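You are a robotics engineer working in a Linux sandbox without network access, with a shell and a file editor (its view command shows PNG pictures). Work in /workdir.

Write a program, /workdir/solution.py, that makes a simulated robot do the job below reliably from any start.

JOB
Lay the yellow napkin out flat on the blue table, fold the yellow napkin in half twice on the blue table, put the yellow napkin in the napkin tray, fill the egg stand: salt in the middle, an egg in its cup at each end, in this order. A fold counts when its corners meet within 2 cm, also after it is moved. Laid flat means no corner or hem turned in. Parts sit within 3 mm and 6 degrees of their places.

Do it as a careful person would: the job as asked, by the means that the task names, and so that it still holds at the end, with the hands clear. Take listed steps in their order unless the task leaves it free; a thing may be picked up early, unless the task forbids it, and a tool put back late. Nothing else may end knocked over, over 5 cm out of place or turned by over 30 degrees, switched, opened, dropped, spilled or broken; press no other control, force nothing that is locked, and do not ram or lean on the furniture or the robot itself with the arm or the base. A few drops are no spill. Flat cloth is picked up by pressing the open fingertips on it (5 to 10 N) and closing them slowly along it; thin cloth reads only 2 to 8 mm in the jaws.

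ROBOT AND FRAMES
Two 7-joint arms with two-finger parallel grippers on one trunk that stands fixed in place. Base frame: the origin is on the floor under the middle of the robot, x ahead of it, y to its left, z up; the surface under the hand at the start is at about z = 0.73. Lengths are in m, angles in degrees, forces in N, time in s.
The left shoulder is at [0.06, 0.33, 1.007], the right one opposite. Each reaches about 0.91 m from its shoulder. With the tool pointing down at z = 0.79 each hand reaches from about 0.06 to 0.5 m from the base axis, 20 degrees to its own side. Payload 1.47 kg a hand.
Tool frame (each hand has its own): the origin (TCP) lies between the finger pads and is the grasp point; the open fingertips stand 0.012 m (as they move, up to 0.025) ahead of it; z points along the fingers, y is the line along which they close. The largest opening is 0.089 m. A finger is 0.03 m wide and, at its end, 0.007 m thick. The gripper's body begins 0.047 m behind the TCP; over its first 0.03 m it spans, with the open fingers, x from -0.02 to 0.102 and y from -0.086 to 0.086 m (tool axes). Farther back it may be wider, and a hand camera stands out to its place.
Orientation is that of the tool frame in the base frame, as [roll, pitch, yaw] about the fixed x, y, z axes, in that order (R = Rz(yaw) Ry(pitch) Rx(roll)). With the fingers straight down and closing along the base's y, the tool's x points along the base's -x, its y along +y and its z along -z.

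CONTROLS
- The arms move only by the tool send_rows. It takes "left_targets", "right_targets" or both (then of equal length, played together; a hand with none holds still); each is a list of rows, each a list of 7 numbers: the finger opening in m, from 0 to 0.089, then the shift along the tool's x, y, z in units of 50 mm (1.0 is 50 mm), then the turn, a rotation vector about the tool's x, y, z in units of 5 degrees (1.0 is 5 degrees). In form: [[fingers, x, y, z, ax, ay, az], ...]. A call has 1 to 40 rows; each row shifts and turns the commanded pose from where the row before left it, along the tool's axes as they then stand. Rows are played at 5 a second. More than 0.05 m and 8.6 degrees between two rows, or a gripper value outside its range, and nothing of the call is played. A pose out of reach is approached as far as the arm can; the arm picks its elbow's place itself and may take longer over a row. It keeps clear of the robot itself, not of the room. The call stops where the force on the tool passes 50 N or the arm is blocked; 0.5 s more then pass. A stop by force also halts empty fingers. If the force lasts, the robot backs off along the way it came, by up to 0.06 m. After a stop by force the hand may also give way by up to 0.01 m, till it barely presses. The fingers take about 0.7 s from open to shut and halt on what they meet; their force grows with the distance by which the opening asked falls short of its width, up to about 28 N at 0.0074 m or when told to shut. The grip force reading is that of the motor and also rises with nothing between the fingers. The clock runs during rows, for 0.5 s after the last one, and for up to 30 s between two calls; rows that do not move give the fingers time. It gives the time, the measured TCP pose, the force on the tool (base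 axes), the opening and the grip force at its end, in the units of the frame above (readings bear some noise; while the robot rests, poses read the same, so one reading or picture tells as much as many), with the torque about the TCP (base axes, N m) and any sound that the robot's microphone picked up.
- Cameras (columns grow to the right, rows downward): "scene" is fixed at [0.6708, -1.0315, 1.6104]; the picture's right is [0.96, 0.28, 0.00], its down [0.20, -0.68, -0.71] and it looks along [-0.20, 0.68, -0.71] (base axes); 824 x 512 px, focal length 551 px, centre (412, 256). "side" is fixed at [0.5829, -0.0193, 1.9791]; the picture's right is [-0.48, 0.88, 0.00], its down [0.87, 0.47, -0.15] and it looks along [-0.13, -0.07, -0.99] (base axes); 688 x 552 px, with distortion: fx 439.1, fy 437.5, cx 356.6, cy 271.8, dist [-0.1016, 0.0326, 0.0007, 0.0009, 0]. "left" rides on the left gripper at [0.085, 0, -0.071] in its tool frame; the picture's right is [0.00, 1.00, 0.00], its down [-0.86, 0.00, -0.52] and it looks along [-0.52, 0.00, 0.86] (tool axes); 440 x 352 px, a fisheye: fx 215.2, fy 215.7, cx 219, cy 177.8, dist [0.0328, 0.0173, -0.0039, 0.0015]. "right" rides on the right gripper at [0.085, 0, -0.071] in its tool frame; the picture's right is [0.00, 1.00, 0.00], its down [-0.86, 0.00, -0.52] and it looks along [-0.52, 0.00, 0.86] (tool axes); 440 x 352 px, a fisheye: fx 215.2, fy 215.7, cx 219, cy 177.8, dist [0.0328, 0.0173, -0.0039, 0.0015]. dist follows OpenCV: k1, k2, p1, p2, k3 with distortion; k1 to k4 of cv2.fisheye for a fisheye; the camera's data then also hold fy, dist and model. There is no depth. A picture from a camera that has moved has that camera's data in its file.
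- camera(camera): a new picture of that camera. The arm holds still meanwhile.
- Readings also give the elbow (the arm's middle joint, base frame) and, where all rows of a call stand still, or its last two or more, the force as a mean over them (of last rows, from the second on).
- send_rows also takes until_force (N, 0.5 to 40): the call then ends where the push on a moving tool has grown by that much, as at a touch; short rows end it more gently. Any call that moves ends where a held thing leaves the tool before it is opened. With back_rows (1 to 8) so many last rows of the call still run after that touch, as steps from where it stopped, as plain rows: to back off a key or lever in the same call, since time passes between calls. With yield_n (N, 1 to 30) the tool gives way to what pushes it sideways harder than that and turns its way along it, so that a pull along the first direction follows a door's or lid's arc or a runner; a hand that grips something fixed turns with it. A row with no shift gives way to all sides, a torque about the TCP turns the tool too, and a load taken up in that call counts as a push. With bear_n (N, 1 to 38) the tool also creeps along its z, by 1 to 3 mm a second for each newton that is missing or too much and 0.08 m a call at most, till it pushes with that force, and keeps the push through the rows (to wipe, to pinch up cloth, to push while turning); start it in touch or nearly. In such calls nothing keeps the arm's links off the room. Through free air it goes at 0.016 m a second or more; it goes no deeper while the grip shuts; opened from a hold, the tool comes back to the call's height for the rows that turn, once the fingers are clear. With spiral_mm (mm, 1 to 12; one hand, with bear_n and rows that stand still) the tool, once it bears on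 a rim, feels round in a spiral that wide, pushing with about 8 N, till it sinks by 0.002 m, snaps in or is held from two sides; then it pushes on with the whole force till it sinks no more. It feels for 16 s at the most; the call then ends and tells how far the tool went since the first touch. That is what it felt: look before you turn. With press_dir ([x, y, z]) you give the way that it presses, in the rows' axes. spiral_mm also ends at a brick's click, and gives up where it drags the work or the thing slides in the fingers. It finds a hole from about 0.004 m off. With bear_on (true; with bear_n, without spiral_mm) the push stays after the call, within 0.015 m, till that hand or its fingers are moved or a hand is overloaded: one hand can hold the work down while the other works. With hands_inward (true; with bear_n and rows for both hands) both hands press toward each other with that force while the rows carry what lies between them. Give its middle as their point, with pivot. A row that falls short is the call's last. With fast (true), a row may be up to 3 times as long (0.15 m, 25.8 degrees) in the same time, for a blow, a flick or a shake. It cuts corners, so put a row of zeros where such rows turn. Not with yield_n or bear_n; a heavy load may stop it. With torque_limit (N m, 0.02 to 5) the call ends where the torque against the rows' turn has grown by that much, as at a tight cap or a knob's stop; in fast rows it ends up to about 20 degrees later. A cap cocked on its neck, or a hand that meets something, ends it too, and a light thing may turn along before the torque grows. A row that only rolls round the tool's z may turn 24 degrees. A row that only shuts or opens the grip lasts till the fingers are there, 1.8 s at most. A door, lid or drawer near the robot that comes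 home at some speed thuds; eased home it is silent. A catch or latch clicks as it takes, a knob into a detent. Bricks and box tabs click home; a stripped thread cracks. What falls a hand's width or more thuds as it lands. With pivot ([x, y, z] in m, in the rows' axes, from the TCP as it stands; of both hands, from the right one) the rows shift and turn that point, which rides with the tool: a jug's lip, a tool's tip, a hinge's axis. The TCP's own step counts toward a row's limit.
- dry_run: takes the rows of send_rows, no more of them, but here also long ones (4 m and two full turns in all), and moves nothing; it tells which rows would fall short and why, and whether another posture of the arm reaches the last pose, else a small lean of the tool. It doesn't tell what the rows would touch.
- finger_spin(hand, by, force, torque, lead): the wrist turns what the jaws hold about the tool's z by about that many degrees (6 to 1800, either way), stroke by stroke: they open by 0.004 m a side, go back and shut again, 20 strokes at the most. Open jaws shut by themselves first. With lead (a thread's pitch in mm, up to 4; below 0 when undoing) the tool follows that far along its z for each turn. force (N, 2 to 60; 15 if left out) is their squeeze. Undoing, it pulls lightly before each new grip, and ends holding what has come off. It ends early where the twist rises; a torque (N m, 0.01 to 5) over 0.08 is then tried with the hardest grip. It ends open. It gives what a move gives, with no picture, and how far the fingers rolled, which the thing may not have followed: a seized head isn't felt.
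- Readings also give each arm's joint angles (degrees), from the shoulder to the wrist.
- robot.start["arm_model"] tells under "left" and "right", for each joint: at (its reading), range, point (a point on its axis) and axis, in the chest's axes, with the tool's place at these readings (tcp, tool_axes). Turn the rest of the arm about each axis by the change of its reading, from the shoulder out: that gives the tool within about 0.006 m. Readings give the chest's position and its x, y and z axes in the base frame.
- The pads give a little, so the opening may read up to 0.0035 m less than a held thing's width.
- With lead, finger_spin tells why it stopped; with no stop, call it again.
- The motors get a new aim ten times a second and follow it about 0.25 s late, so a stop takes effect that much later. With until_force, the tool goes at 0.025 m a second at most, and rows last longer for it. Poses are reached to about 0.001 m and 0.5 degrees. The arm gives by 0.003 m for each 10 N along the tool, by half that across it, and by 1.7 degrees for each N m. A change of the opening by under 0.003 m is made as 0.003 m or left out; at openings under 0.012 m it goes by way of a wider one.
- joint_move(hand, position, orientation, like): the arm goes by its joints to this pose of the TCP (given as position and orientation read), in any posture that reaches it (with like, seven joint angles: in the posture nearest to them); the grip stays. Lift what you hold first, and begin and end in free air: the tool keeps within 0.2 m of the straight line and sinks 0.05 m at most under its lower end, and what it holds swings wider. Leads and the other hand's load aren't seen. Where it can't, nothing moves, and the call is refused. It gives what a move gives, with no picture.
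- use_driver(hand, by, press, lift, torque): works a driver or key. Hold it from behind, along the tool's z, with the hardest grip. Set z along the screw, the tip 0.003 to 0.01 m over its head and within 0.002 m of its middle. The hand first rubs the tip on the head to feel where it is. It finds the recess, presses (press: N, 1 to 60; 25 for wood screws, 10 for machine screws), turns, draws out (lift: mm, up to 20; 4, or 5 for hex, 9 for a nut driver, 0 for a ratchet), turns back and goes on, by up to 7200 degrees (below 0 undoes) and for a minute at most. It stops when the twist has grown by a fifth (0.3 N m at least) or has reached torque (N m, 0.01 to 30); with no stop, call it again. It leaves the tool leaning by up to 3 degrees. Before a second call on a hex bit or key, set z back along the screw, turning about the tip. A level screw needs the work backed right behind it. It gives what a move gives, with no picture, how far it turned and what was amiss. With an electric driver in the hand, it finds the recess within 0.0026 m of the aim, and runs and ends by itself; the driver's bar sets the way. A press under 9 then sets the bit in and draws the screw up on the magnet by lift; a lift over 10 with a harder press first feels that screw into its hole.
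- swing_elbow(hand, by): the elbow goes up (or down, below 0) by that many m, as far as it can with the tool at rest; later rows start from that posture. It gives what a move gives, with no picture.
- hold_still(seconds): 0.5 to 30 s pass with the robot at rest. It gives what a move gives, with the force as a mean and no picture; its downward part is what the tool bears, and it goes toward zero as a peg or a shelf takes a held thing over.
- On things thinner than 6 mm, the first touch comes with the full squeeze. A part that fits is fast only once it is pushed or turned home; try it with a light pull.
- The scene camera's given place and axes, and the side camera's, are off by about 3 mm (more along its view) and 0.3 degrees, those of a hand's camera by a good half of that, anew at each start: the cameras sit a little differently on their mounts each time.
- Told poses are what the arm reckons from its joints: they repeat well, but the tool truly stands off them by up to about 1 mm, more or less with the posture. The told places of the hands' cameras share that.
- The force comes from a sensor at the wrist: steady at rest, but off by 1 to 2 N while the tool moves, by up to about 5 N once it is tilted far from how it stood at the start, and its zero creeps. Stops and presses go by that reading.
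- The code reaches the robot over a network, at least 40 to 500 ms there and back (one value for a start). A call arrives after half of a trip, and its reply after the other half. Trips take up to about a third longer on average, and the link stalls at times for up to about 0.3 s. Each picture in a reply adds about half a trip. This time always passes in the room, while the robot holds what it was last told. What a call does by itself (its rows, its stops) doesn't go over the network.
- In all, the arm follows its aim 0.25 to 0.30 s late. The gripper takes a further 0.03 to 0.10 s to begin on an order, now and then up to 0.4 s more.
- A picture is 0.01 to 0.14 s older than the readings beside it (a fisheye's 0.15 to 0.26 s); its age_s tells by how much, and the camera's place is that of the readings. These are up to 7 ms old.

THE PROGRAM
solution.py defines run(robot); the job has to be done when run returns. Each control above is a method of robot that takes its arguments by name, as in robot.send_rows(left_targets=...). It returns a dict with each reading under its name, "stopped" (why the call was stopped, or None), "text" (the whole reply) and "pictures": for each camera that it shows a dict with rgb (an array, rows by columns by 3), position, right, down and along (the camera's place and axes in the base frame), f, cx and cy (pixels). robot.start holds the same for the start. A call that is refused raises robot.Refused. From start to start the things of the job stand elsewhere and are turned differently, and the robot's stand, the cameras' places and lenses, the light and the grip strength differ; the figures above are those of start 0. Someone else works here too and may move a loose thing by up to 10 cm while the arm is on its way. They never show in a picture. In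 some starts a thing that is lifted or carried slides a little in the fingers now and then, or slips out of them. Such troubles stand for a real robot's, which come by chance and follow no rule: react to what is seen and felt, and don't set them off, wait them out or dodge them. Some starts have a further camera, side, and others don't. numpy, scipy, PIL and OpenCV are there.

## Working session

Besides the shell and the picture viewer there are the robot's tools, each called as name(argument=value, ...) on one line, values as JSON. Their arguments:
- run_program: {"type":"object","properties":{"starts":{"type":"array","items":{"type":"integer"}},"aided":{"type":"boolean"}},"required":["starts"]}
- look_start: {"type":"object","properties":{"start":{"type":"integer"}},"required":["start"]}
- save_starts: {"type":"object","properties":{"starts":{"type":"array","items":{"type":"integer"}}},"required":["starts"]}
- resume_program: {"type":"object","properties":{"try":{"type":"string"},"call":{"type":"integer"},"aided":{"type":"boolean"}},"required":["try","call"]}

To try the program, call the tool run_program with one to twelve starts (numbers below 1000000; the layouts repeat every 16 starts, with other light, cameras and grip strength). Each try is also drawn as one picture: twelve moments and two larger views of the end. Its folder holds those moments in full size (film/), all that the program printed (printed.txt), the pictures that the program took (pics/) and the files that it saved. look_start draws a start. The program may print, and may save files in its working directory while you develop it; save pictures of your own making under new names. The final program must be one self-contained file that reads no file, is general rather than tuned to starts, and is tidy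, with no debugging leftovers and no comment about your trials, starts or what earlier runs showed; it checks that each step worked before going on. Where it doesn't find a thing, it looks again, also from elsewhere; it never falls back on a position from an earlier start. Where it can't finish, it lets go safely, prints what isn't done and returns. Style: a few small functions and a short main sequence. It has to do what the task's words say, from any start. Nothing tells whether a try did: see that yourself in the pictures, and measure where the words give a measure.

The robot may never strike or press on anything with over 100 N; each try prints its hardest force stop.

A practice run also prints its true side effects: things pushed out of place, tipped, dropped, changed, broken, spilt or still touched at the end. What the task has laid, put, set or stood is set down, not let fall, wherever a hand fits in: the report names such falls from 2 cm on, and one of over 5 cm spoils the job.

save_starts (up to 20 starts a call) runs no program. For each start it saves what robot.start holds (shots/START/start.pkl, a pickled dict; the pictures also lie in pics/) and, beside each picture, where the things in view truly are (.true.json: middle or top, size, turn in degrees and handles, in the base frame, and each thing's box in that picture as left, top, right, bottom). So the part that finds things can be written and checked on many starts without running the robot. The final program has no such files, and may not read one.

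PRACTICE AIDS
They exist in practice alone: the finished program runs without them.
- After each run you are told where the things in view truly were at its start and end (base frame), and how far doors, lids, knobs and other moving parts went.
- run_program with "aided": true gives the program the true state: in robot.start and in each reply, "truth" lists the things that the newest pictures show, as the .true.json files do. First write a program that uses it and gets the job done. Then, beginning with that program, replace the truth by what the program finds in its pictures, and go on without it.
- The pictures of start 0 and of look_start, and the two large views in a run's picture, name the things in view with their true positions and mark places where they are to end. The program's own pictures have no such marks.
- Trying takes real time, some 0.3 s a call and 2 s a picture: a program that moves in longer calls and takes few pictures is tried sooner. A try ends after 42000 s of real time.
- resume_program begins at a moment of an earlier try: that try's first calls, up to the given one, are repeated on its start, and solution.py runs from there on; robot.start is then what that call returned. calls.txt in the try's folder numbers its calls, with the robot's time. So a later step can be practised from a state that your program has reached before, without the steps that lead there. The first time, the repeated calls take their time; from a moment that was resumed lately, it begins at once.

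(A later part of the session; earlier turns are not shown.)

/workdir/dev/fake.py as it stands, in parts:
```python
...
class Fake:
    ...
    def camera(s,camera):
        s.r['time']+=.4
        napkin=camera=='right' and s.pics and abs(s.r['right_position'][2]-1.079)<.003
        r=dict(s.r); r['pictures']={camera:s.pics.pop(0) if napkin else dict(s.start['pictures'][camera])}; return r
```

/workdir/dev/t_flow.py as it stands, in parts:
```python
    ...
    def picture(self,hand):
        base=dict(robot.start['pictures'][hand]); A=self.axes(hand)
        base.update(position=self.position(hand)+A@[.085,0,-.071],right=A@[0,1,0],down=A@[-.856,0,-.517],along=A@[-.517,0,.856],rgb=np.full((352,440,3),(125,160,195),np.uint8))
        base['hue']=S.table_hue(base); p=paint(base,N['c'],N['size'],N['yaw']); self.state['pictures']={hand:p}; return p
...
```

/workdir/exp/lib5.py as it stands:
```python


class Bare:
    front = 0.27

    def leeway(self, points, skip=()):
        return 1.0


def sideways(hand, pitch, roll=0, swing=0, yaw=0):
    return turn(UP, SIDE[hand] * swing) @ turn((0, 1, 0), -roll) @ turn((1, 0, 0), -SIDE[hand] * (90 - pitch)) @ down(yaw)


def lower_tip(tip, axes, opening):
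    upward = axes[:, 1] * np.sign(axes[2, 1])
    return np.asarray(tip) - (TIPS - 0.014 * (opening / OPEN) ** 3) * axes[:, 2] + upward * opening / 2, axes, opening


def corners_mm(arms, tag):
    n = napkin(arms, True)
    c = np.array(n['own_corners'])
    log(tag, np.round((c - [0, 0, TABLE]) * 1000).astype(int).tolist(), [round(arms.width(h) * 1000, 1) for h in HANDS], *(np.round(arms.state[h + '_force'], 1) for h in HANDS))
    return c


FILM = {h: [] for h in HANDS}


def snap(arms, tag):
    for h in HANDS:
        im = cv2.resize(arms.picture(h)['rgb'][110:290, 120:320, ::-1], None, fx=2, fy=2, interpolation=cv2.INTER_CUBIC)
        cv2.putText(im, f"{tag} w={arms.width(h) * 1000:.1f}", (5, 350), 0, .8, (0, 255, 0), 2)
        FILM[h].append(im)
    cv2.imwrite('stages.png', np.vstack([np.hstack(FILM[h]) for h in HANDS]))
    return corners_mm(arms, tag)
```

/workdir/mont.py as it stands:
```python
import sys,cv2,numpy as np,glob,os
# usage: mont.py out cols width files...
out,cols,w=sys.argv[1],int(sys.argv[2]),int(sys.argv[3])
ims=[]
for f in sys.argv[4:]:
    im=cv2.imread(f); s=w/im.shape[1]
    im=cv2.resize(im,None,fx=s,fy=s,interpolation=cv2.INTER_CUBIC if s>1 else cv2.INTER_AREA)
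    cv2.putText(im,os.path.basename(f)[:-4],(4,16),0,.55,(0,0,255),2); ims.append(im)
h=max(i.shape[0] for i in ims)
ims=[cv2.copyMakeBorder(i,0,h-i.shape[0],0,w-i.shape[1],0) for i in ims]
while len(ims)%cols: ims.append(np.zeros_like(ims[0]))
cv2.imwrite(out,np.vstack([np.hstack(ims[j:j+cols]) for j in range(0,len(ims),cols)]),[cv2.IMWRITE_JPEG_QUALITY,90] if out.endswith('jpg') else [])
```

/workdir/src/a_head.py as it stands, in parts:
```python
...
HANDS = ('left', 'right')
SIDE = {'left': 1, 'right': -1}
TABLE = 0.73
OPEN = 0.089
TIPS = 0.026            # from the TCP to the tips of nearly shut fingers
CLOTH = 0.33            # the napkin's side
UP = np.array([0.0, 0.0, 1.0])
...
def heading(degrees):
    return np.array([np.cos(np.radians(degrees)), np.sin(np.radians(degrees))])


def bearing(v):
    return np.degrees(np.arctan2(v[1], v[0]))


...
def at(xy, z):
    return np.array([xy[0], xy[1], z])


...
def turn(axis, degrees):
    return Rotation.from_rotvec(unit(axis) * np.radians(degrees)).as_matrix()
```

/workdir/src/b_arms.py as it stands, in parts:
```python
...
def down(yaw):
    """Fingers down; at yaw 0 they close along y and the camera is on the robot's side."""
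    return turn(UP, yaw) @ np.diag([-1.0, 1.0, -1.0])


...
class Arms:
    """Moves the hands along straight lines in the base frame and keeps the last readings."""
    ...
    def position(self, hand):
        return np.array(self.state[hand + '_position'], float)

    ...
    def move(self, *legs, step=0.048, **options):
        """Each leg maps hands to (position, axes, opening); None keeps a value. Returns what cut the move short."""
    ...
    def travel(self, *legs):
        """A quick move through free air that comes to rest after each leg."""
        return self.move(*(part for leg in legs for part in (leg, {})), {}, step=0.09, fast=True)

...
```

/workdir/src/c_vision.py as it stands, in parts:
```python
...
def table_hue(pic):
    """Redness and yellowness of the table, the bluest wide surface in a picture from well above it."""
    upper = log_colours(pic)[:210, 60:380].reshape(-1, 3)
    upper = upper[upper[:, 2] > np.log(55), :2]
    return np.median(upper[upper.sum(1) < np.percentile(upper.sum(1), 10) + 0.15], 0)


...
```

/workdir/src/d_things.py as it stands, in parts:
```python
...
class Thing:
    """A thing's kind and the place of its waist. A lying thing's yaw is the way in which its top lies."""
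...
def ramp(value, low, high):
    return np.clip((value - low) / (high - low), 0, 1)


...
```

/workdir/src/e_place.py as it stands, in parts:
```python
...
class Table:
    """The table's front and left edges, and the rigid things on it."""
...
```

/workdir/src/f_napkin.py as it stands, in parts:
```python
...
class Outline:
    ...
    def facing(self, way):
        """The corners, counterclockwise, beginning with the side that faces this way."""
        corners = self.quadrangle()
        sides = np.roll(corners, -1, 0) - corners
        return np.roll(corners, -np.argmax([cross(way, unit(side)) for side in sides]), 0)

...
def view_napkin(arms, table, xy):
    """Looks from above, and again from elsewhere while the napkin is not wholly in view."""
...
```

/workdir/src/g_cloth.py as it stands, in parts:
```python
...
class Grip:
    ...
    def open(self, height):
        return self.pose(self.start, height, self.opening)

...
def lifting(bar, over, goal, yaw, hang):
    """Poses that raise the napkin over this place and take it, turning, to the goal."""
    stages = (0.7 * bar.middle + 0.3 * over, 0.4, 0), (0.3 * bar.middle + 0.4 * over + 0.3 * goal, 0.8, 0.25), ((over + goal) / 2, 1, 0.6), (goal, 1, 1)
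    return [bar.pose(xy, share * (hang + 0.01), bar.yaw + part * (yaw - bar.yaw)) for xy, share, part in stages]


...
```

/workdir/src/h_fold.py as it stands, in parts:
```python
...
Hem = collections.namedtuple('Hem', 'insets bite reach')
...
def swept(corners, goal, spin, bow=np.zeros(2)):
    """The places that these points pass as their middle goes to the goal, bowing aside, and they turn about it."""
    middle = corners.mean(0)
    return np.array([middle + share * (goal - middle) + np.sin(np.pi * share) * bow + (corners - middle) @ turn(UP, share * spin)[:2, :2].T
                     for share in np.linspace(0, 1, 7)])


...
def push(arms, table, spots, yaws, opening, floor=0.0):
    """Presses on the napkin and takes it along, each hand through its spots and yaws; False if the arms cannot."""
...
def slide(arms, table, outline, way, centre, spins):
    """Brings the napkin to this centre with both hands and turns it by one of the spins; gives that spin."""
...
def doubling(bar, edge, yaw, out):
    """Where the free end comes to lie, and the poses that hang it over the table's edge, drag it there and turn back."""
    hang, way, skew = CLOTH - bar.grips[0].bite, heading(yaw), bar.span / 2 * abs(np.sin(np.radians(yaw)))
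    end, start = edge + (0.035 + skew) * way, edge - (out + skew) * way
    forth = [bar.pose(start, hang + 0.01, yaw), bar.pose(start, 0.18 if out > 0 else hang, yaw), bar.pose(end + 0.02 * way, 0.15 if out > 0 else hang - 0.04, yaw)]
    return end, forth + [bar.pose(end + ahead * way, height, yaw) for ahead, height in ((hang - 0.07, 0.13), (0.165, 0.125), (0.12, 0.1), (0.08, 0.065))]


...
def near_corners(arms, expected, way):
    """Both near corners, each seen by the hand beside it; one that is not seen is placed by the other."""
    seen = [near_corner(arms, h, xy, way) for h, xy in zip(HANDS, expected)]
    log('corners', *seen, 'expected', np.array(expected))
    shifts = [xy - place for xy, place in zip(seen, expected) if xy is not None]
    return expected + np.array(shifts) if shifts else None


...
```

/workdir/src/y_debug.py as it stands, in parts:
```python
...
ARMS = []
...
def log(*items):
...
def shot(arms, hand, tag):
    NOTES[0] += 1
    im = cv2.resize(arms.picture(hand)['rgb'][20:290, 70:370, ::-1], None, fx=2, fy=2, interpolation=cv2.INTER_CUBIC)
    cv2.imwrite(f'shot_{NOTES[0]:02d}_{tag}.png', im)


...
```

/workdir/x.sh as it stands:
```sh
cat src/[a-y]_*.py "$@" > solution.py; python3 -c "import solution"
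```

```bash
cd /workdir; ls runs/042_start53/film; cat runs/042_start53/calls.txt | tail -42 | cut -c1-150; python3 mont.py v/m.jpg 2 824 runs/042_start53/film/0[5789]*.png runs/042_start53/film/1*.png
```

```text
00_0s.png
01_20s.png
02_46s.png
03_66s.png
04_89s.png
05_113s.png
06_145s.png
07_174s.png
08_217s.png
09_236s.png
10_249s.png
11_253s.png
148 220.6 s camera
149 220.7 s camera
150 222.5 s send_rows
151 222.6 s camera
152 224.5 s send_rows
153 224.6 s camera
154 224.8 s dry_run
155 226.8 s send_rows
156 227.8 s send_rows
157 229.7 s send_rows
158 231.3 s send_rows
159 234.3 s send_rows
160 236.0 s send_rows
161 236.1 s camera
162 236.2 s camera
163 241.4 s send_rows
164 242.5 s send_rows
165 242.6 s camera
166 242.7 s camera
167 242.9 s camera
168 243.8 s send_rows
169 245.3 s send_rows
170 245.4 s camera
171 245.5 s camera
172 245.7 s camera
173 246.6 s send_rows
174 246.7 s camera
175 246.8 s camera
176 247.0 s camera
177 248.5 s send_rows
178 248.5 s camera
179 248.7 s camera
180 248.9 s camera
181 250.2 s send_rows
182 250.3 s camera
183 250.4 s camera
184 250.6 s camera
185 251.6 s send_rows
186 252.5 s send_rows
187 252.6 s camera
188 252.7 s camera
189 252.9 s camera
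```

View /workdir/v/m.jpg

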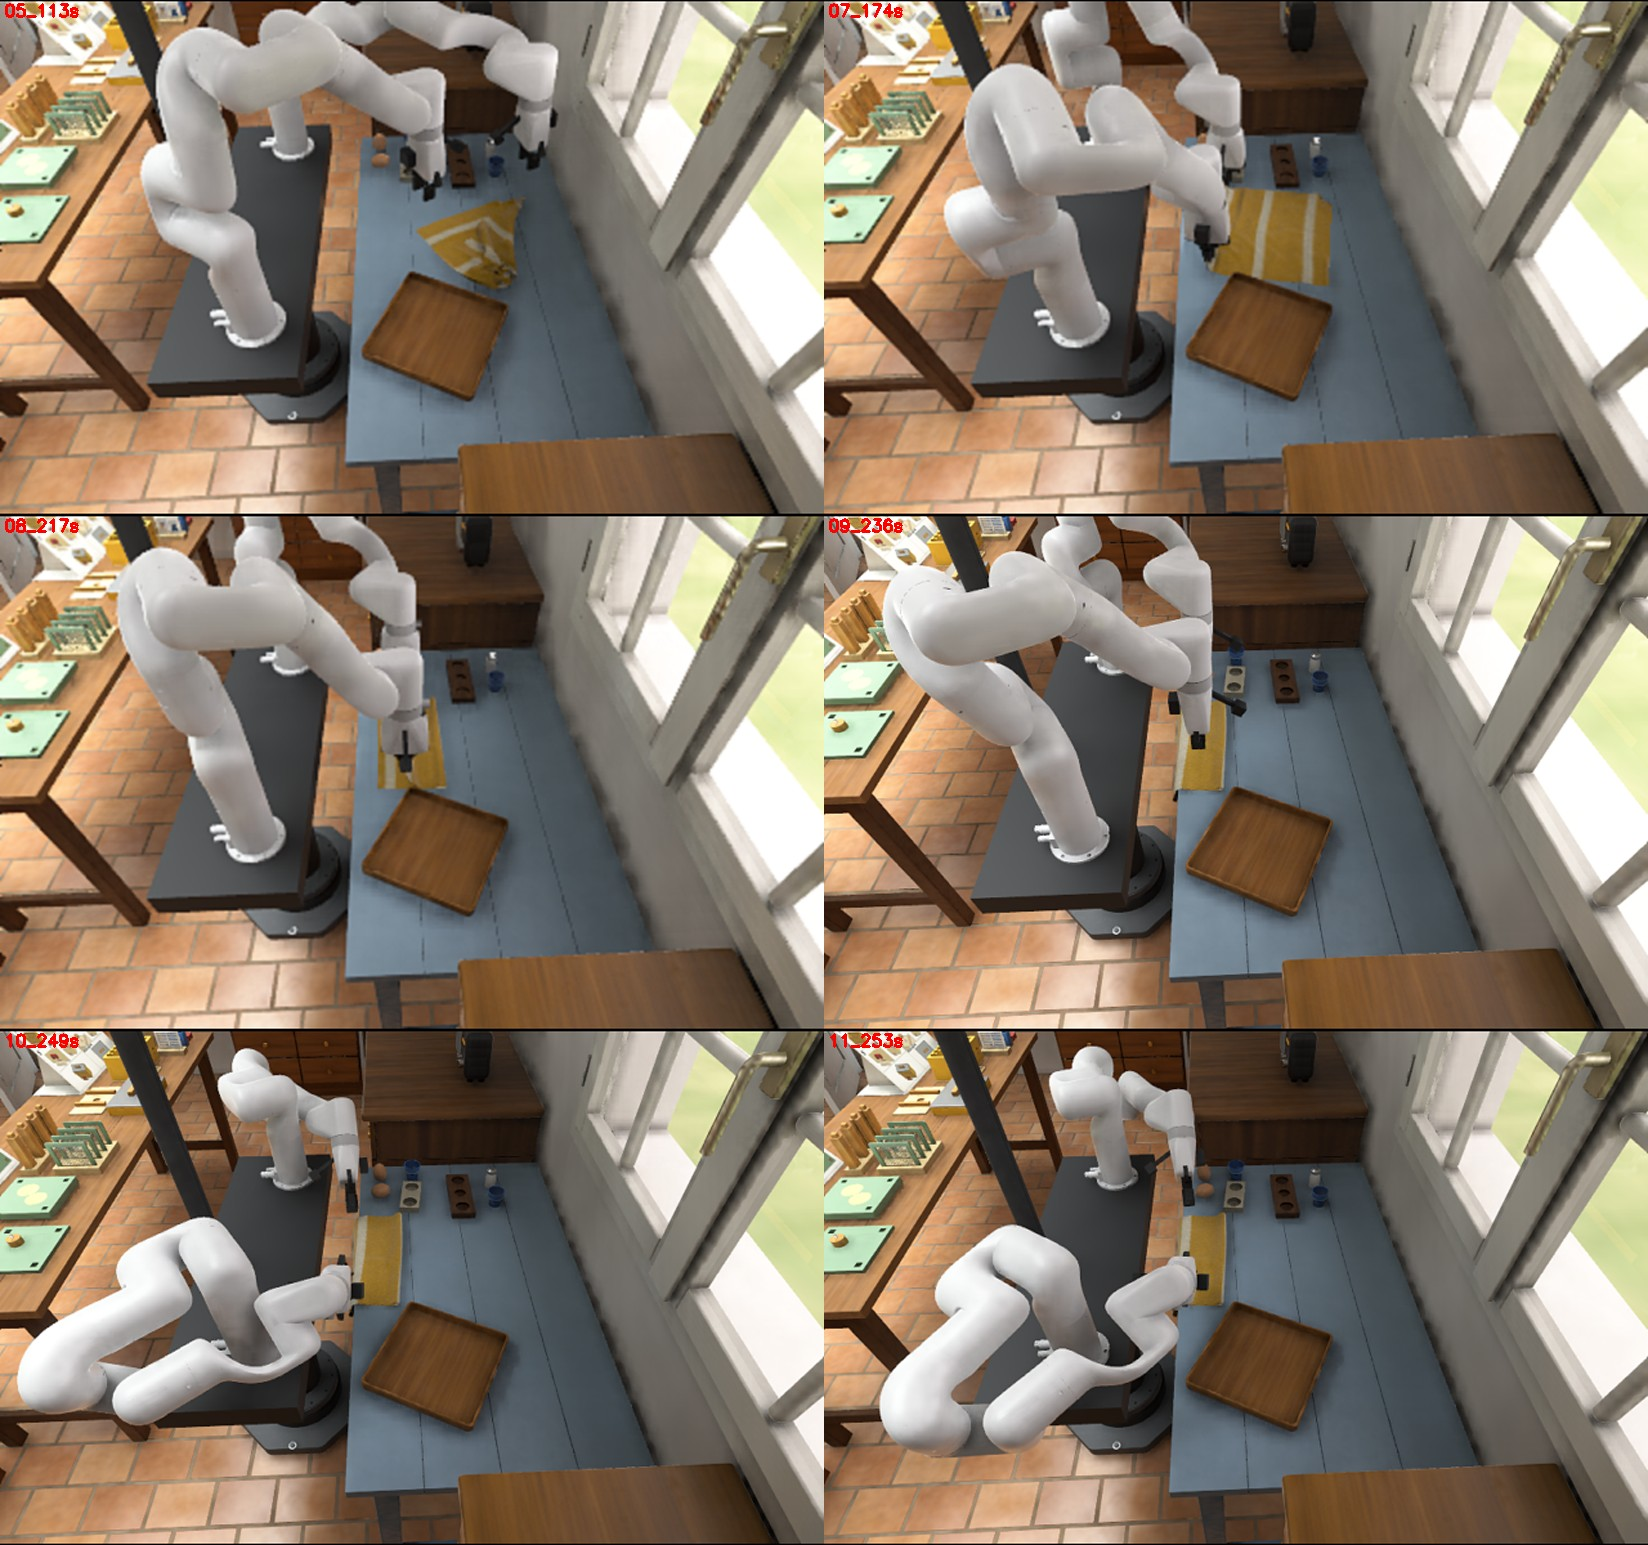

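View /workdir/runs/042_start53/stages.png

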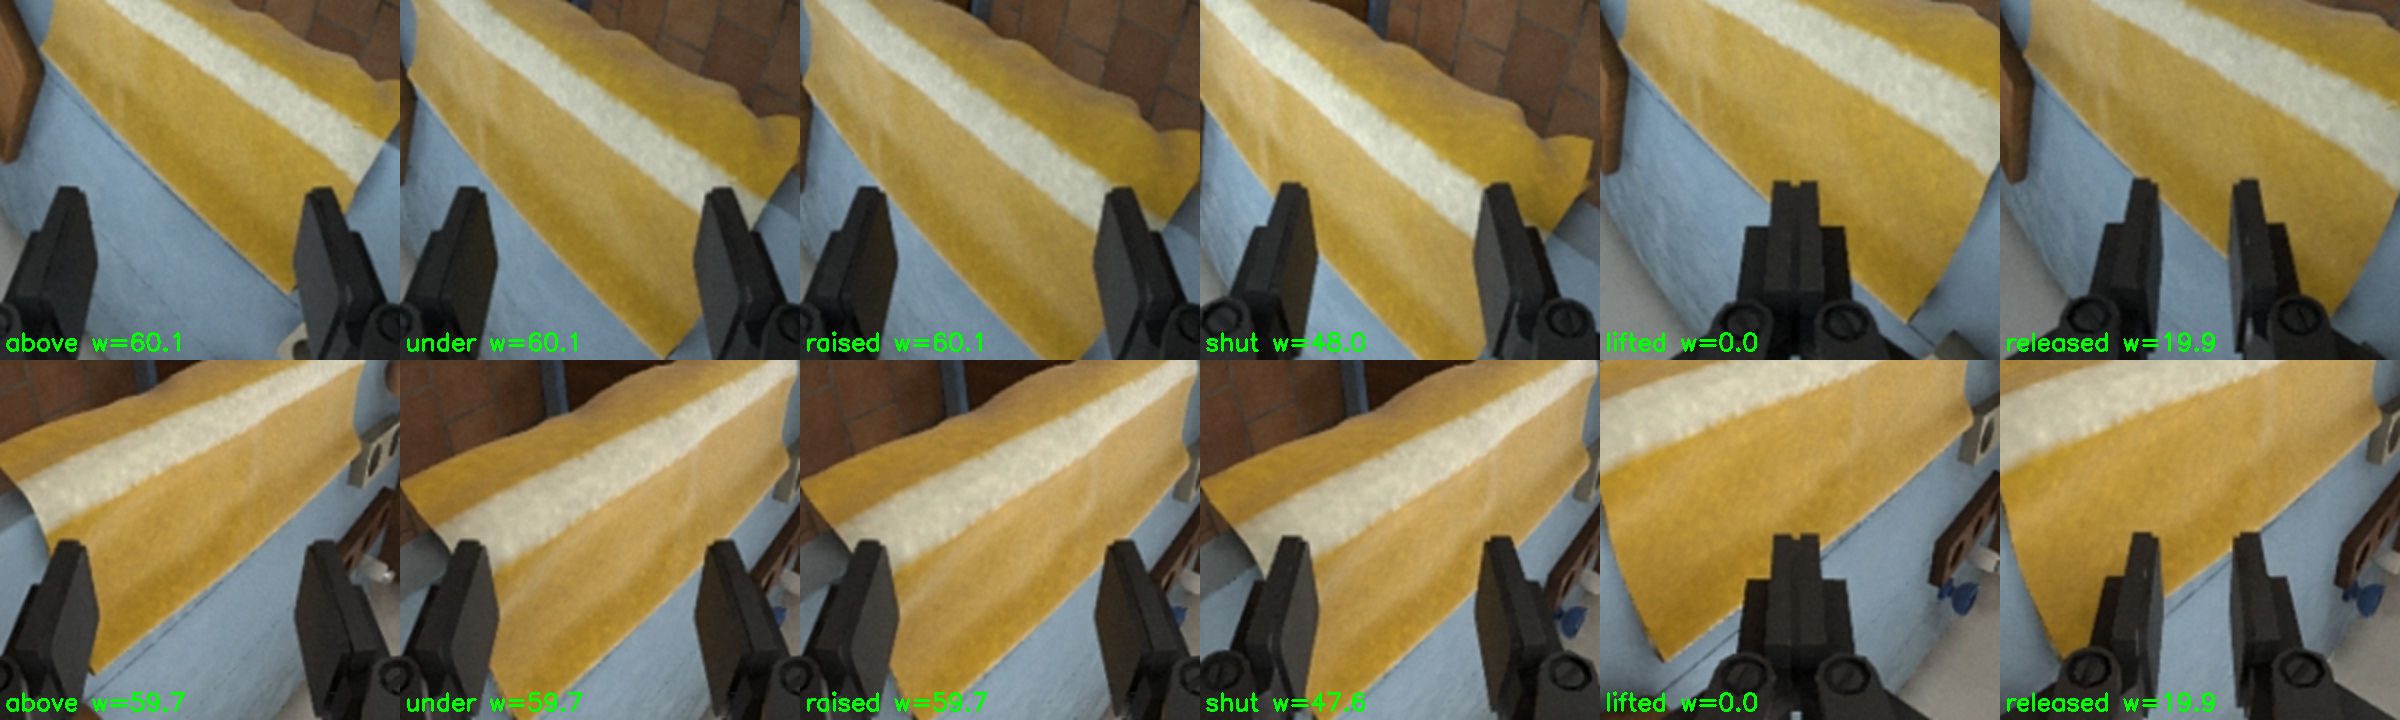

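```bash
cd /workdir
cat > exp/lib6.py <<'E'


class Stub:
    front, left = 0.27, 0.395
    spot = Table.spot

    def __init__(self, arms):
        self.things = [Thing('tray', (0.452, -0.367), -117), Thing('holder', (0.419, 0.221), -97), Thing('egg', (0.328, 0.242)), Thing('stand', (0.565, 0.22), -90)]

    room, leeway = Table.room, Table.leeway


OVERHANG, DEPTH_IN, PITCH = 0.022, 0.022, 55


def slanted(hand, xy, height, opening=0.0, pitch=PITCH, roll=0.0, yaw=0.0):
    """The hand pointing down and inward, with the tip of its lower pad at this place."""
    axes = turn(UP, yaw) @ turn((SIDE[hand], 0, 0), pitch - 90) @ down(SIDE[hand] * (180 + roll))
    return at(xy, TABLE + height) - TIPS * axes[:, 2] + axes[:, 1] * np.sign(axes[2, 1]) * opening / 2, axes, opening


class Clamps:
    hands, yaw = HANDS, 0.0

    def __init__(self, front, ys):
        self.middle, self.span = np.array([front - 0.021, np.mean(ys)]), ys[0] - ys[1] - 2 * DEPTH_IN
        self.grips = [Hem(0, 0.015, 0)]

    def pose(self, middle, height, yaw, opening=0.0, out=0.0, pitch=None):
        raised = ramp(height, 0.025, 0.125)
        return {h: slanted(h, middle + SIDE[h] * (self.span / 2 + out) * heading(yaw + 90), height, opening, pitch or PITCH, 90 * raised, yaw) for h in HANDS}


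def overhang(arms, table, outline):
    corners = outline.facing(-heading(0))
    spin = 90 - bearing(corners[0] - corners[1])
    turned = swept(corners, corners.mean(0), spin)[-1]
    stages = swept(corners, corners.mean(0) + (table.front - OVERHANG - turned[0, 0], 0), spin)
    spots = {h: np.array([0.72 * side, 0.72 * (1 - side), 0.28 * (1 - side), 0.28 * side]) @ stages for h, side in zip(HANDS, (0.88, 0.12))}
    log('OVERHANG', spin, stages[0], stages[-1])
    log(push(arms, table, spots, {h: 270 * SIDE[h] + spin * np.linspace(-0.5, 0.5, 7) for h in HANDS}, 0.012))
    return stages[-1, :2, 1]


def clamp(arms, bar):
    slack = DEPTH_IN * (1 - np.cos(np.radians(PITCH)))
    under = lambda dx, height, out, opening: {h: slanted(h, bar.middle + (dx, SIDE[h] * (bar.span / 2 + out)), height, opening) for h in HANDS}
    arms.travel(under(0.02, 0.09, 0.045, 0.05))
    arms.move(under(-0.006, 0.02, 0.045, 0.05))
    snap(arms, 'above')
    arms.move(under(-0.006, -0.038, 0.04, 0.07), under(0.004, -0.038, slack, 0.075), step=0.02)
    snap(arms, 'under')
    arms.move(under(0.002, -0.015, slack * 0.8, 0.06), under(0, 0.0, slack * 0.3, 0.04), step=0.008)
    snap(arms, 'raised')
    arms.move({**under(0, 0.004, 0, 0.0), 'rows': 5}, {'rows': 1})
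    snap(arms, 'shut')
E
cat > exp/e43.py <<'E'


def run(robot):
    arms = Arms(robot)
    ARMS.append(arms)
    table = Stub(arms)
    arms.hue['right'] = table_hue(robot.camera(camera='right')['pictures']['right'])
    outline = view_napkin(arms, table, np.array([0.45, -0.04]))
    arms.picture('left')
    slide(arms, table, outline, heading(0), np.array([0.47, -0.04]), (-85, -75))
    outline = view_napkin(arms, table, np.array([0.45, -0.04]))
    bar = Clamps(table.front, overhang(arms, table, outline))
    log('bar', bar.middle, bar.span)
    clamp(arms, bar)
    edge = np.array([table.front, bar.middle[1]])
    end, legs = doubling(bar, edge, 0, 0.03)
    arms.move(bar.pose(bar.middle + (0.005, 0), 0.025, 0), step=0.015)
    snap(arms, 'lifted')
    arms.move(*lifting(bar, outline.middle - (0.04, 0), edge, 0, CLOTH - 0.015)[:-1], legs[0], step=0.04)
    snap(arms, 'hung')
    arms.move(*legs[:-1], bar.pose(end + (0.07, 0), 0.085, 0, pitch=65), {'rows': 2}, step=0.035)
    c = snap(arms, 'look')
    offsets = (bar.span / 2 + DEPTH_IN) * np.array([1, -1])
    lower = near_corners(arms, end + np.outer(offsets, heading(90)), heading(0))
    for h in HANDS:
        shot(arms, h, 'look' + h)
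    low = c[np.argsort(c[:, 2])[:2], :2].mean(0)
    yaw = 0 if lower is None else bearing(lower[0] - lower[1]) - 90
    middle = low - offsets[0] * heading(yaw + 90) + 0.003 * heading(yaw)
    log('aim', low, middle, yaw)
    arms.move(bar.pose(middle + 0.02 * heading(yaw), 0.03, yaw), {**bar.pose(middle, 0.016, yaw), 'step': 0.012}, {'rows': 1}, step=0.03)
    snap(arms, 'down')
    arms.move({**bar.pose(middle, 0.016, yaw, 0.02), 'rows': 2}, {'rows': 1}, {**bar.pose(middle, 0.016, yaw, 0.02, 0.04), 'step': 0.01})
    snap(arms, 'released')
    arms.move({h: (arms.position(h) + UP * 0.1,) for h in HANDS})
    view_napkin(arms, table, np.array([0.42, -0.04]))
E
sh x.sh exp/lib5.py exp/lib6.py exp/e43.py
```

```text
(no output)
```

resume_program(try="037_start53", call=152, aided=true)

```text
start 53: the program ran to its end; ended at 288 s after 69 calls; force stops 0; side effects: none; picture: runs/043_start53/film.png
truly, at the start (base frame, m): yellow napkin middle [0.441, -0.096, 0.751], its own corners [[0.516, -0.093, 0.731], [0.486, -0.186, 0.731], [0.426, -0.164, 0.731], [0.433, 0.031, 0.731]], 21% lying open; blue table top [0.551, -0.115, 0.73], turned -90.0 degrees; tray top [0.452, -0.367, 0.736], turned -117.0 degrees; egg cup middle [0.428, 0.334, 0.753], turned -98.0 degrees; boiled egg middle [0.327, 0.326, 0.758], turned 25.0 degrees; egg cup middle [0.352, 0.102, 0.753], turned 173.0 degrees; boiled egg middle [0.328, 0.242, 0.75], turned -71.0 degrees; salt shaker middle [0.49, 0.053, 0.76], turned 147.0 degrees; pulp egg holder middle [0.419, 0.221, 0.74], turned -97.0 degrees; egg stand middle [0.565, 0.22, 0.74], turned -90.0 degrees; napkin tray middle [0.452, -0.367, 0.744], turned -117.0 degrees
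truly, at the end (base frame, m): yellow napkin middle [0.415, -0.094, 0.736], its own corners [[0.361, -0.017, 0.738], [0.443, -0.055, 0.735], [0.285, -0.075, 0.733], [0.32, 0.023, 0.731]], 35% lying open; blue table top [0.551, -0.115, 0.73], turned -90.0 degrees; tray top [0.455, -0.371, 0.736], turned -118.0 degrees; egg cup middle [0.428, 0.334, 0.753], turned -98.0 degrees; boiled egg middle [0.327, 0.326, 0.758], turned 25.0 degrees; egg cup middle [0.665, 0.187, 0.753], turned 173.0 degrees; boiled egg middle [0.328, 0.242, 0.75], turned -71.0 degrees; salt shaker middle [0.664, 0.277, 0.76], turned 147.0 degrees; pulp egg holder middle [0.419, 0.221, 0.74], turned -97.0 degrees; egg stand middle [0.565, 0.22, 0.74], turned -90.0 degrees; radio tuning knob middle [0.599, 0.631, 0.956], turned to 0.0 degrees (shut 0.0, open 270.0)
truly, parts that move: radio tuning knob turns from 0 (shut) to 270 (open) degrees: 0 at the start, 0 to 0 on the way, 0 at the end
```

```bash
cd /workdir; cut -c1-260 runs/043*/log.txt
```

```text
 225.9 view 1 0.517 [0.336, 0.165, 0.341, 0.168] [2.0, 3.0, 3.0, 3.0] own=[[0.314, -0.191, 0.735], [0.32, -0.189, 0.731], [0.318, 0.141, 0.733], [0.306, 0.132, 0.741]] top=0.744 open=0.5
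 225.9 quad [[0.3054, 0.1423], [0.311, -0.1936], [0.4756, -0.1941], [0.4736, 0.1473]]
 225.9 joints [8, -30, 4, 129, 2, 80, 101] [28, -2, 6, 101, 0, 81, 124]
 225.9 SLIDE -85 [0.0786, -0.0155]
 240.2 TRUTH slid apart 331 own=[[0.296, 0.022, 0.735], [0.299, 0.015, 0.731], [0.626, 0.05, 0.731], [0.618, 0.06, 0.736]] top=0.744 open=0.5
 242.8 view 2 0.510 [0.165, 0.34, 0.165, 0.336] [4.0, 2.0, 2.0, 3.0] own=[[0.296, 0.022, 0.735], [0.299, 0.015, 0.731], [0.626, 0.05, 0.731], [0.618, 0.06, 0.736]] top=0.744 open=0.5
 242.8 quad [[0.2928, 0.0246], [0.3093, -0.1392], [0.6473, -0.1033], [0.6269, 0.0607]]
 242.8 joints [-2, -31, 10, 130, 6, 80, 97] [47, -2, -13, 101, 0, 81, 124]
 242.8 OVERHANG -5.749 [[0.2928, 0.0246], [0.3093, -0.1392], [0.6473, -0.1033], [0.6269, 0.0607]] [[0.248, 0.0419], [0.248, -0.1227], [0.5879, -0.1208], [0.584, 0.0444]]
 253.3 TRUTH slid apart 332 own=[[0.248, 0.034, 0.734], [0.257, 0.02, 0.721], [0.58, 0.031, 0.731], [0.574, 0.041, 0.736]] top=0.744 open=0.5
 253.3 True
 253.3 bar [0.249, -0.0404] 0.121
 256.9 above [[248, 34, 4], [257, 20, -9], [580, 31, 1], [574, 41, 6]] [49.5, 49.9] [0.0, -0.4, 0.3] [0.4, 0.5, -0.5]
 258.9 under [[248, 34, 4], [257, 20, -9], [580, 31, 1], [574, 41, 6]] [76.0, 73.7] [-6.7, 4.3, 3.5] [-4.5, -3.7, 0.1]
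 261.0 raised [[249, 28, 23], [256, 21, -2], [580, 31, 1], [574, 41, 6]] [40.2, 39.8] [-4.0, -0.7, -2.2] [-2.9, 0.8, -0.2]
 263.3 shut [[250, 31, 24], [263, 13, 0], [580, 31, 1], [574, 41, 6]] [2.3, 2.0] [0.0, -3.6, 0.8] [0.2, 3.9, -0.4]
 264.9 lifted [[252, 31, 43], [266, 13, 19], [580, 31, 1], [574, 41, 6]] [2.3, 2.0] [0.2, -4.7, 0.3] [0.1, 5.0, -0.4]
 270.2 hung [[241, 32, 335], [248, -64, 213], [263, -96, -18], [267, 6, 10]] [1.6, 2.0] [-0.1, -4.4, 0.1] [0.5, 3.6, -0.2]
 276.8 look [[376, 30, 100], [439, -53, 3], [285, -74, 3], [320, 23, 1]] [2.0, 2.0] [0.6, -4.8, -0.2] [0.2, 4.5, -0.1]
 276.8 corners [0.3115, 0.0144] None expected [[0.305, 0.0419], [0.305, -0.1227]]
 276.8 aim [0.3795, -0.015] [0.3825, -0.0973] 0.000
 280.8 down [[387, -27, 30], [443, -56, 4], [285, -74, 3], [320, 23, 1]] [2.0, 2.0] [0.8, -5.7, 0.4] [0.2, 5.5, -0.5]
 283.6 released [[361, -17, 8], [443, -55, 5], [285, -75, 3], [320, 23, 1]] [19.9, 19.5] [0.2, -0.3, 0.4] [0.1, 1.2, 0.5]
 287.7 view 5 0.356 [0.19, 0.224, 0.219, 0.165] [1.0, 18.0, 14.0, 16.0] own=[[0.361, -0.017, 0.738], [0.443, -0.055, 0.735], [0.285, -0.075, 0.733], [0.32, 0.023, 0.731]] top=0.763 open=0.35
 287.7 quad [[0.3144, -0.0024], [0.294, -0.1908], [0.5164, -0.1688], [0.472, 0.046]]
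 287.7 joints [-1, -30, 10, 129, 5, 80, 97] [79, -9, -40, 106, -6, 81, 130]
```

```bash
cd /workdir; python3 -c "
import cv2,numpy as np
im=cv2.imread('runs/043_start53/stages.png'); print(im.shape)
w=400; t=[im[:,i*w:(i+1)*w] for i in range(im.shape[1]//w)]
t+= [np.zeros_like(t[0])]*(10-len(t))
cv2.imwrite('v/m.jpg', np.vstack([np.hstack(t[:5]),np.hstack(t[5:])]))"
```

```text
(720, 3600, 3)
```

View /workdir/v/m.jpg

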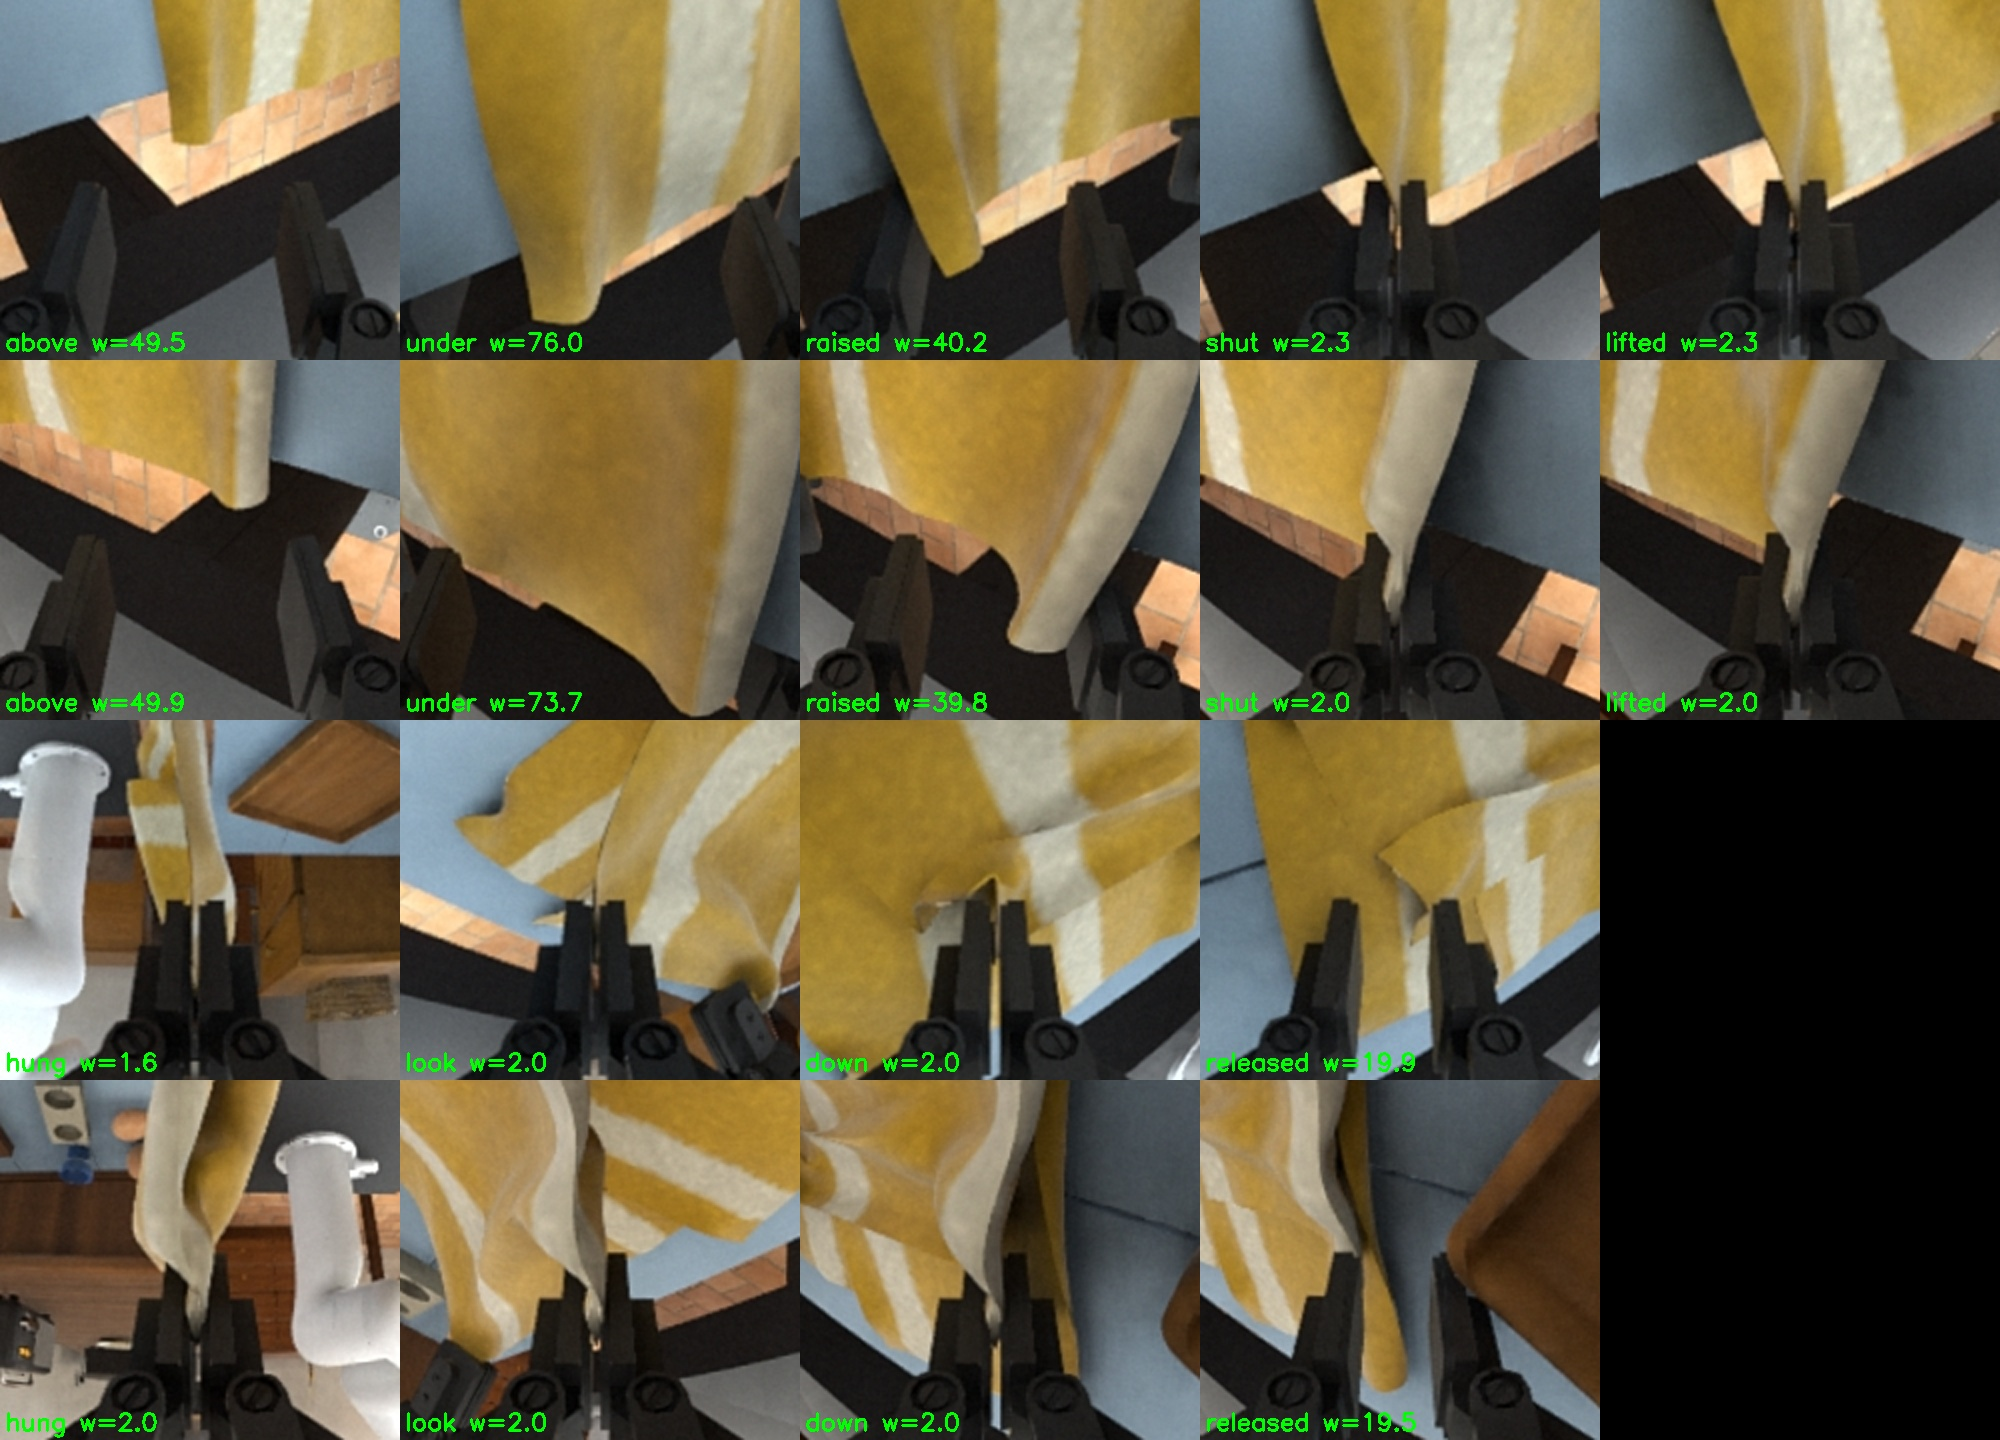

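```bash
cd /workdir
python3 - <<'E'
s=open('/workdir/exp/lib6.py').read()
s=s[:s.index('OVERHANG, DEPTH_IN')]+'''OVERHANG, DEPTHS, PITCH, SHOVE = 0.026, np.array([0.033, 0.02]), 43, 0.01


def slanted(hand, xy, height, opening=0.0, pitch=PITCH, roll=0.0, yaw=0.0):
    """The hand pointing down and inward, with the tip of its lower pad at this place."""
    axes = turn(UP, yaw) @ turn((SIDE[hand], 0, 0), pitch - 90) @ down(SIDE[hand] * (180 + roll))
    return at(xy, TABLE + height) - (TIPS - 0.014 * (opening / OPEN) ** 3) * axes[:, 2] + axes[:, 1] * np.sign(axes[2, 1]) * opening / 2, axes, opening


class Clamps:
    hands, yaw = HANDS, 0.0

    def __init__(self, front, ys):
        tips = ys - DEPTHS * (1, -1)
        self.middle, self.span = np.array([front - 0.023, np.mean(tips)]), tips[0] - tips[1]
        self.grips = [Hem(0, 0.02, 0)]

    def pose(self, middle, height, yaw, opening=0.0, out=0.0, pitch=None):
        raised = ramp(height, 0.025, 0.125)
        return {h: slanted(h, middle + SIDE[h] * (self.span / 2 + out) * heading(yaw + 90), height, opening, pitch or PITCH + 5 * raised, 90 * raised, yaw) for h in HANDS}


def overhang(arms, table, outline):
    corners = outline.facing(-heading(0))
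    spin = 90 - bearing(corners[0] - corners[1])
    turned = swept(corners, corners.mean(0), spin)[-1]
    stages = swept(corners, corners.mean(0) + (table.front - OVERHANG - turned[0, 0], 0), spin)
    spots = {h: np.array([0.72 * side, 0.72 * (1 - side), 0.28 * (1 - side), 0.28 * side]) @ stages for h, side in zip(HANDS, (0.88, 0.12))}
    log('OVERHANG', spin, stages[0], stages[-1])
    log(push(arms, table, spots, {h: 270 * SIDE[h] + spin * np.linspace(-0.5, 0.5, 7) for h in HANDS}, 0.012))
    rim = view_napkin(arms, table, outline.middle).rim
    ys = rim[np.abs(rim[:, 0] - table.front - 0.015) < 0.01, 1]
    return np.array([ys.max() - 0.002, ys.min() + 0.002])


def clamp(arms, bar):
    def under(dx, height, out, opening):
        return {h: slanted(h, bar.middle + (dx, SIDE[h] * (bar.span / 2 + out * share)), height * (share if height < 0 else 1), opening * max(share, 0.7)) for h, share in zip(HANDS, (1, 0.55))}
    arms.travel(under(0.02, 0.09, 0.06, 0.05))
    arms.move(under(-0.004, 0.02, 0.055, 0.05), under(-0.004, -0.044, 0.05, 0.07), {**under(0.004, -0.044, 0.007, 0.075), 'step': 0.02}, step=0.03)
    snap(arms, 'under')
    arms.move(under(0.002, -0.02, 0.006, 0.06), step=0.008)
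    snap(arms, 'touch')
    arms.move(under(0, 0.008, 0.001, 0.04), step=0.008)
    snap(arms, 'raised')
    arms.move(under(SHOVE, 0.009, 0, 0.035), step=0.005)
    snap(arms, 'shoved')
    arms.move({**under(SHOVE, 0.009, -0.002, 0.0), 'rows': 5}, {'rows': 1})
    bar.middle, bar.span = bar.middle + (SHOVE, 0), bar.span - 0.003
    snap(arms, 'shut')
'''
open('/workdir/exp/lib6.py','w').write(s)
s=open('/workdir/exp/e43.py').read()
s=s.replace("offsets = (bar.span / 2 + DEPTH_IN) * np.array([1, -1])","offsets = (bar.span / 2 + DEPTHS) * np.array([1, -1])").replace("+ 0.003 * heading(yaw)","+ 0.01 * heading(yaw)").replace("    snap(arms, 'lifted')\n","").replace("pitch=65","pitch=62").replace("0.02, 0.04), 'step'","0.02, 0.05), 'step'").replace("CLOTH - 0.015","CLOTH - 0.02")
open('/workdir/exp/e44.py','w').write(s)
E
cat > dev/stages.py <<'E'
import cv2, numpy as np, sys
im = cv2.imread(sys.argv[1] + '/stages.png')
t = [im[:, i * 400:(i + 1) * 400] for i in range(im.shape[1] // 400)]
t += [np.zeros_like(t[0])] * (10 - len(t))
cv2.imwrite('v/m.jpg', np.vstack([np.hstack(t[:5]), np.hstack(t[5:10])]))
E
sh x.sh exp/lib5.py exp/lib6.py exp/e44.py
```

```text
(no output)
```

resume_program(try="037_start53", call=152, aided=true)

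```text
start 53: the program ran to its end; ended at 292 s after 73 calls; force stops 0; side effects: none; picture: runs/044_start53/film.png
truly, at the start (base frame, m): yellow napkin middle [0.441, -0.096, 0.751], its own corners [[0.516, -0.093, 0.731], [0.486, -0.186, 0.731], [0.426, -0.164, 0.731], [0.433, 0.031, 0.731]], 21% lying open; blue table top [0.551, -0.115, 0.73], turned -90.0 degrees; tray top [0.452, -0.367, 0.736], turned -117.0 degrees; egg cup middle [0.428, 0.334, 0.753], turned -98.0 degrees; boiled egg middle [0.327, 0.326, 0.758], turned 25.0 degrees; egg cup middle [0.352, 0.102, 0.753], turned 173.0 degrees; boiled egg middle [0.328, 0.242, 0.75], turned -71.0 degrees; salt shaker middle [0.49, 0.053, 0.76], turned 147.0 degrees; pulp egg holder middle [0.419, 0.221, 0.74], turned -97.0 degrees; egg stand middle [0.565, 0.22, 0.74], turned -90.0 degrees; napkin tray middle [0.452, -0.367, 0.744], turned -117.0 degrees
truly, at the end (base frame, m): yellow napkin middle [0.414, -0.046, 0.732], its own corners [[0.246, 0.035, 0.734], [0.254, 0.021, 0.72], [0.578, 0.032, 0.731], [0.571, 0.04, 0.737]], 49% lying open; blue table top [0.551, -0.115, 0.73], turned -90.0 degrees; tray top [0.449, -0.396, 0.736], turned -114.0 degrees; egg cup middle [0.428, 0.334, 0.753], turned -98.0 degrees; boiled egg middle [0.327, 0.326, 0.758], turned 25.0 degrees; egg cup middle [0.665, 0.187, 0.753], turned 173.0 degrees; boiled egg middle [0.328, 0.242, 0.75], turned -71.0 degrees; salt shaker middle [0.664, 0.277, 0.76], turned 147.0 degrees; pulp egg holder middle [0.419, 0.221, 0.74], turned -97.0 degrees; egg stand middle [0.565, 0.22, 0.74], turned -90.0 degrees; radio tuning knob middle [0.599, 0.631, 0.956], turned to 0.0 degrees (shut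 0.0, open 270.0)
truly, parts that move: radio tuning knob turns from 0 (shut) to 270 (open) degrees: 0 at the start, 0 to 0 on the way, 0 at the end
```

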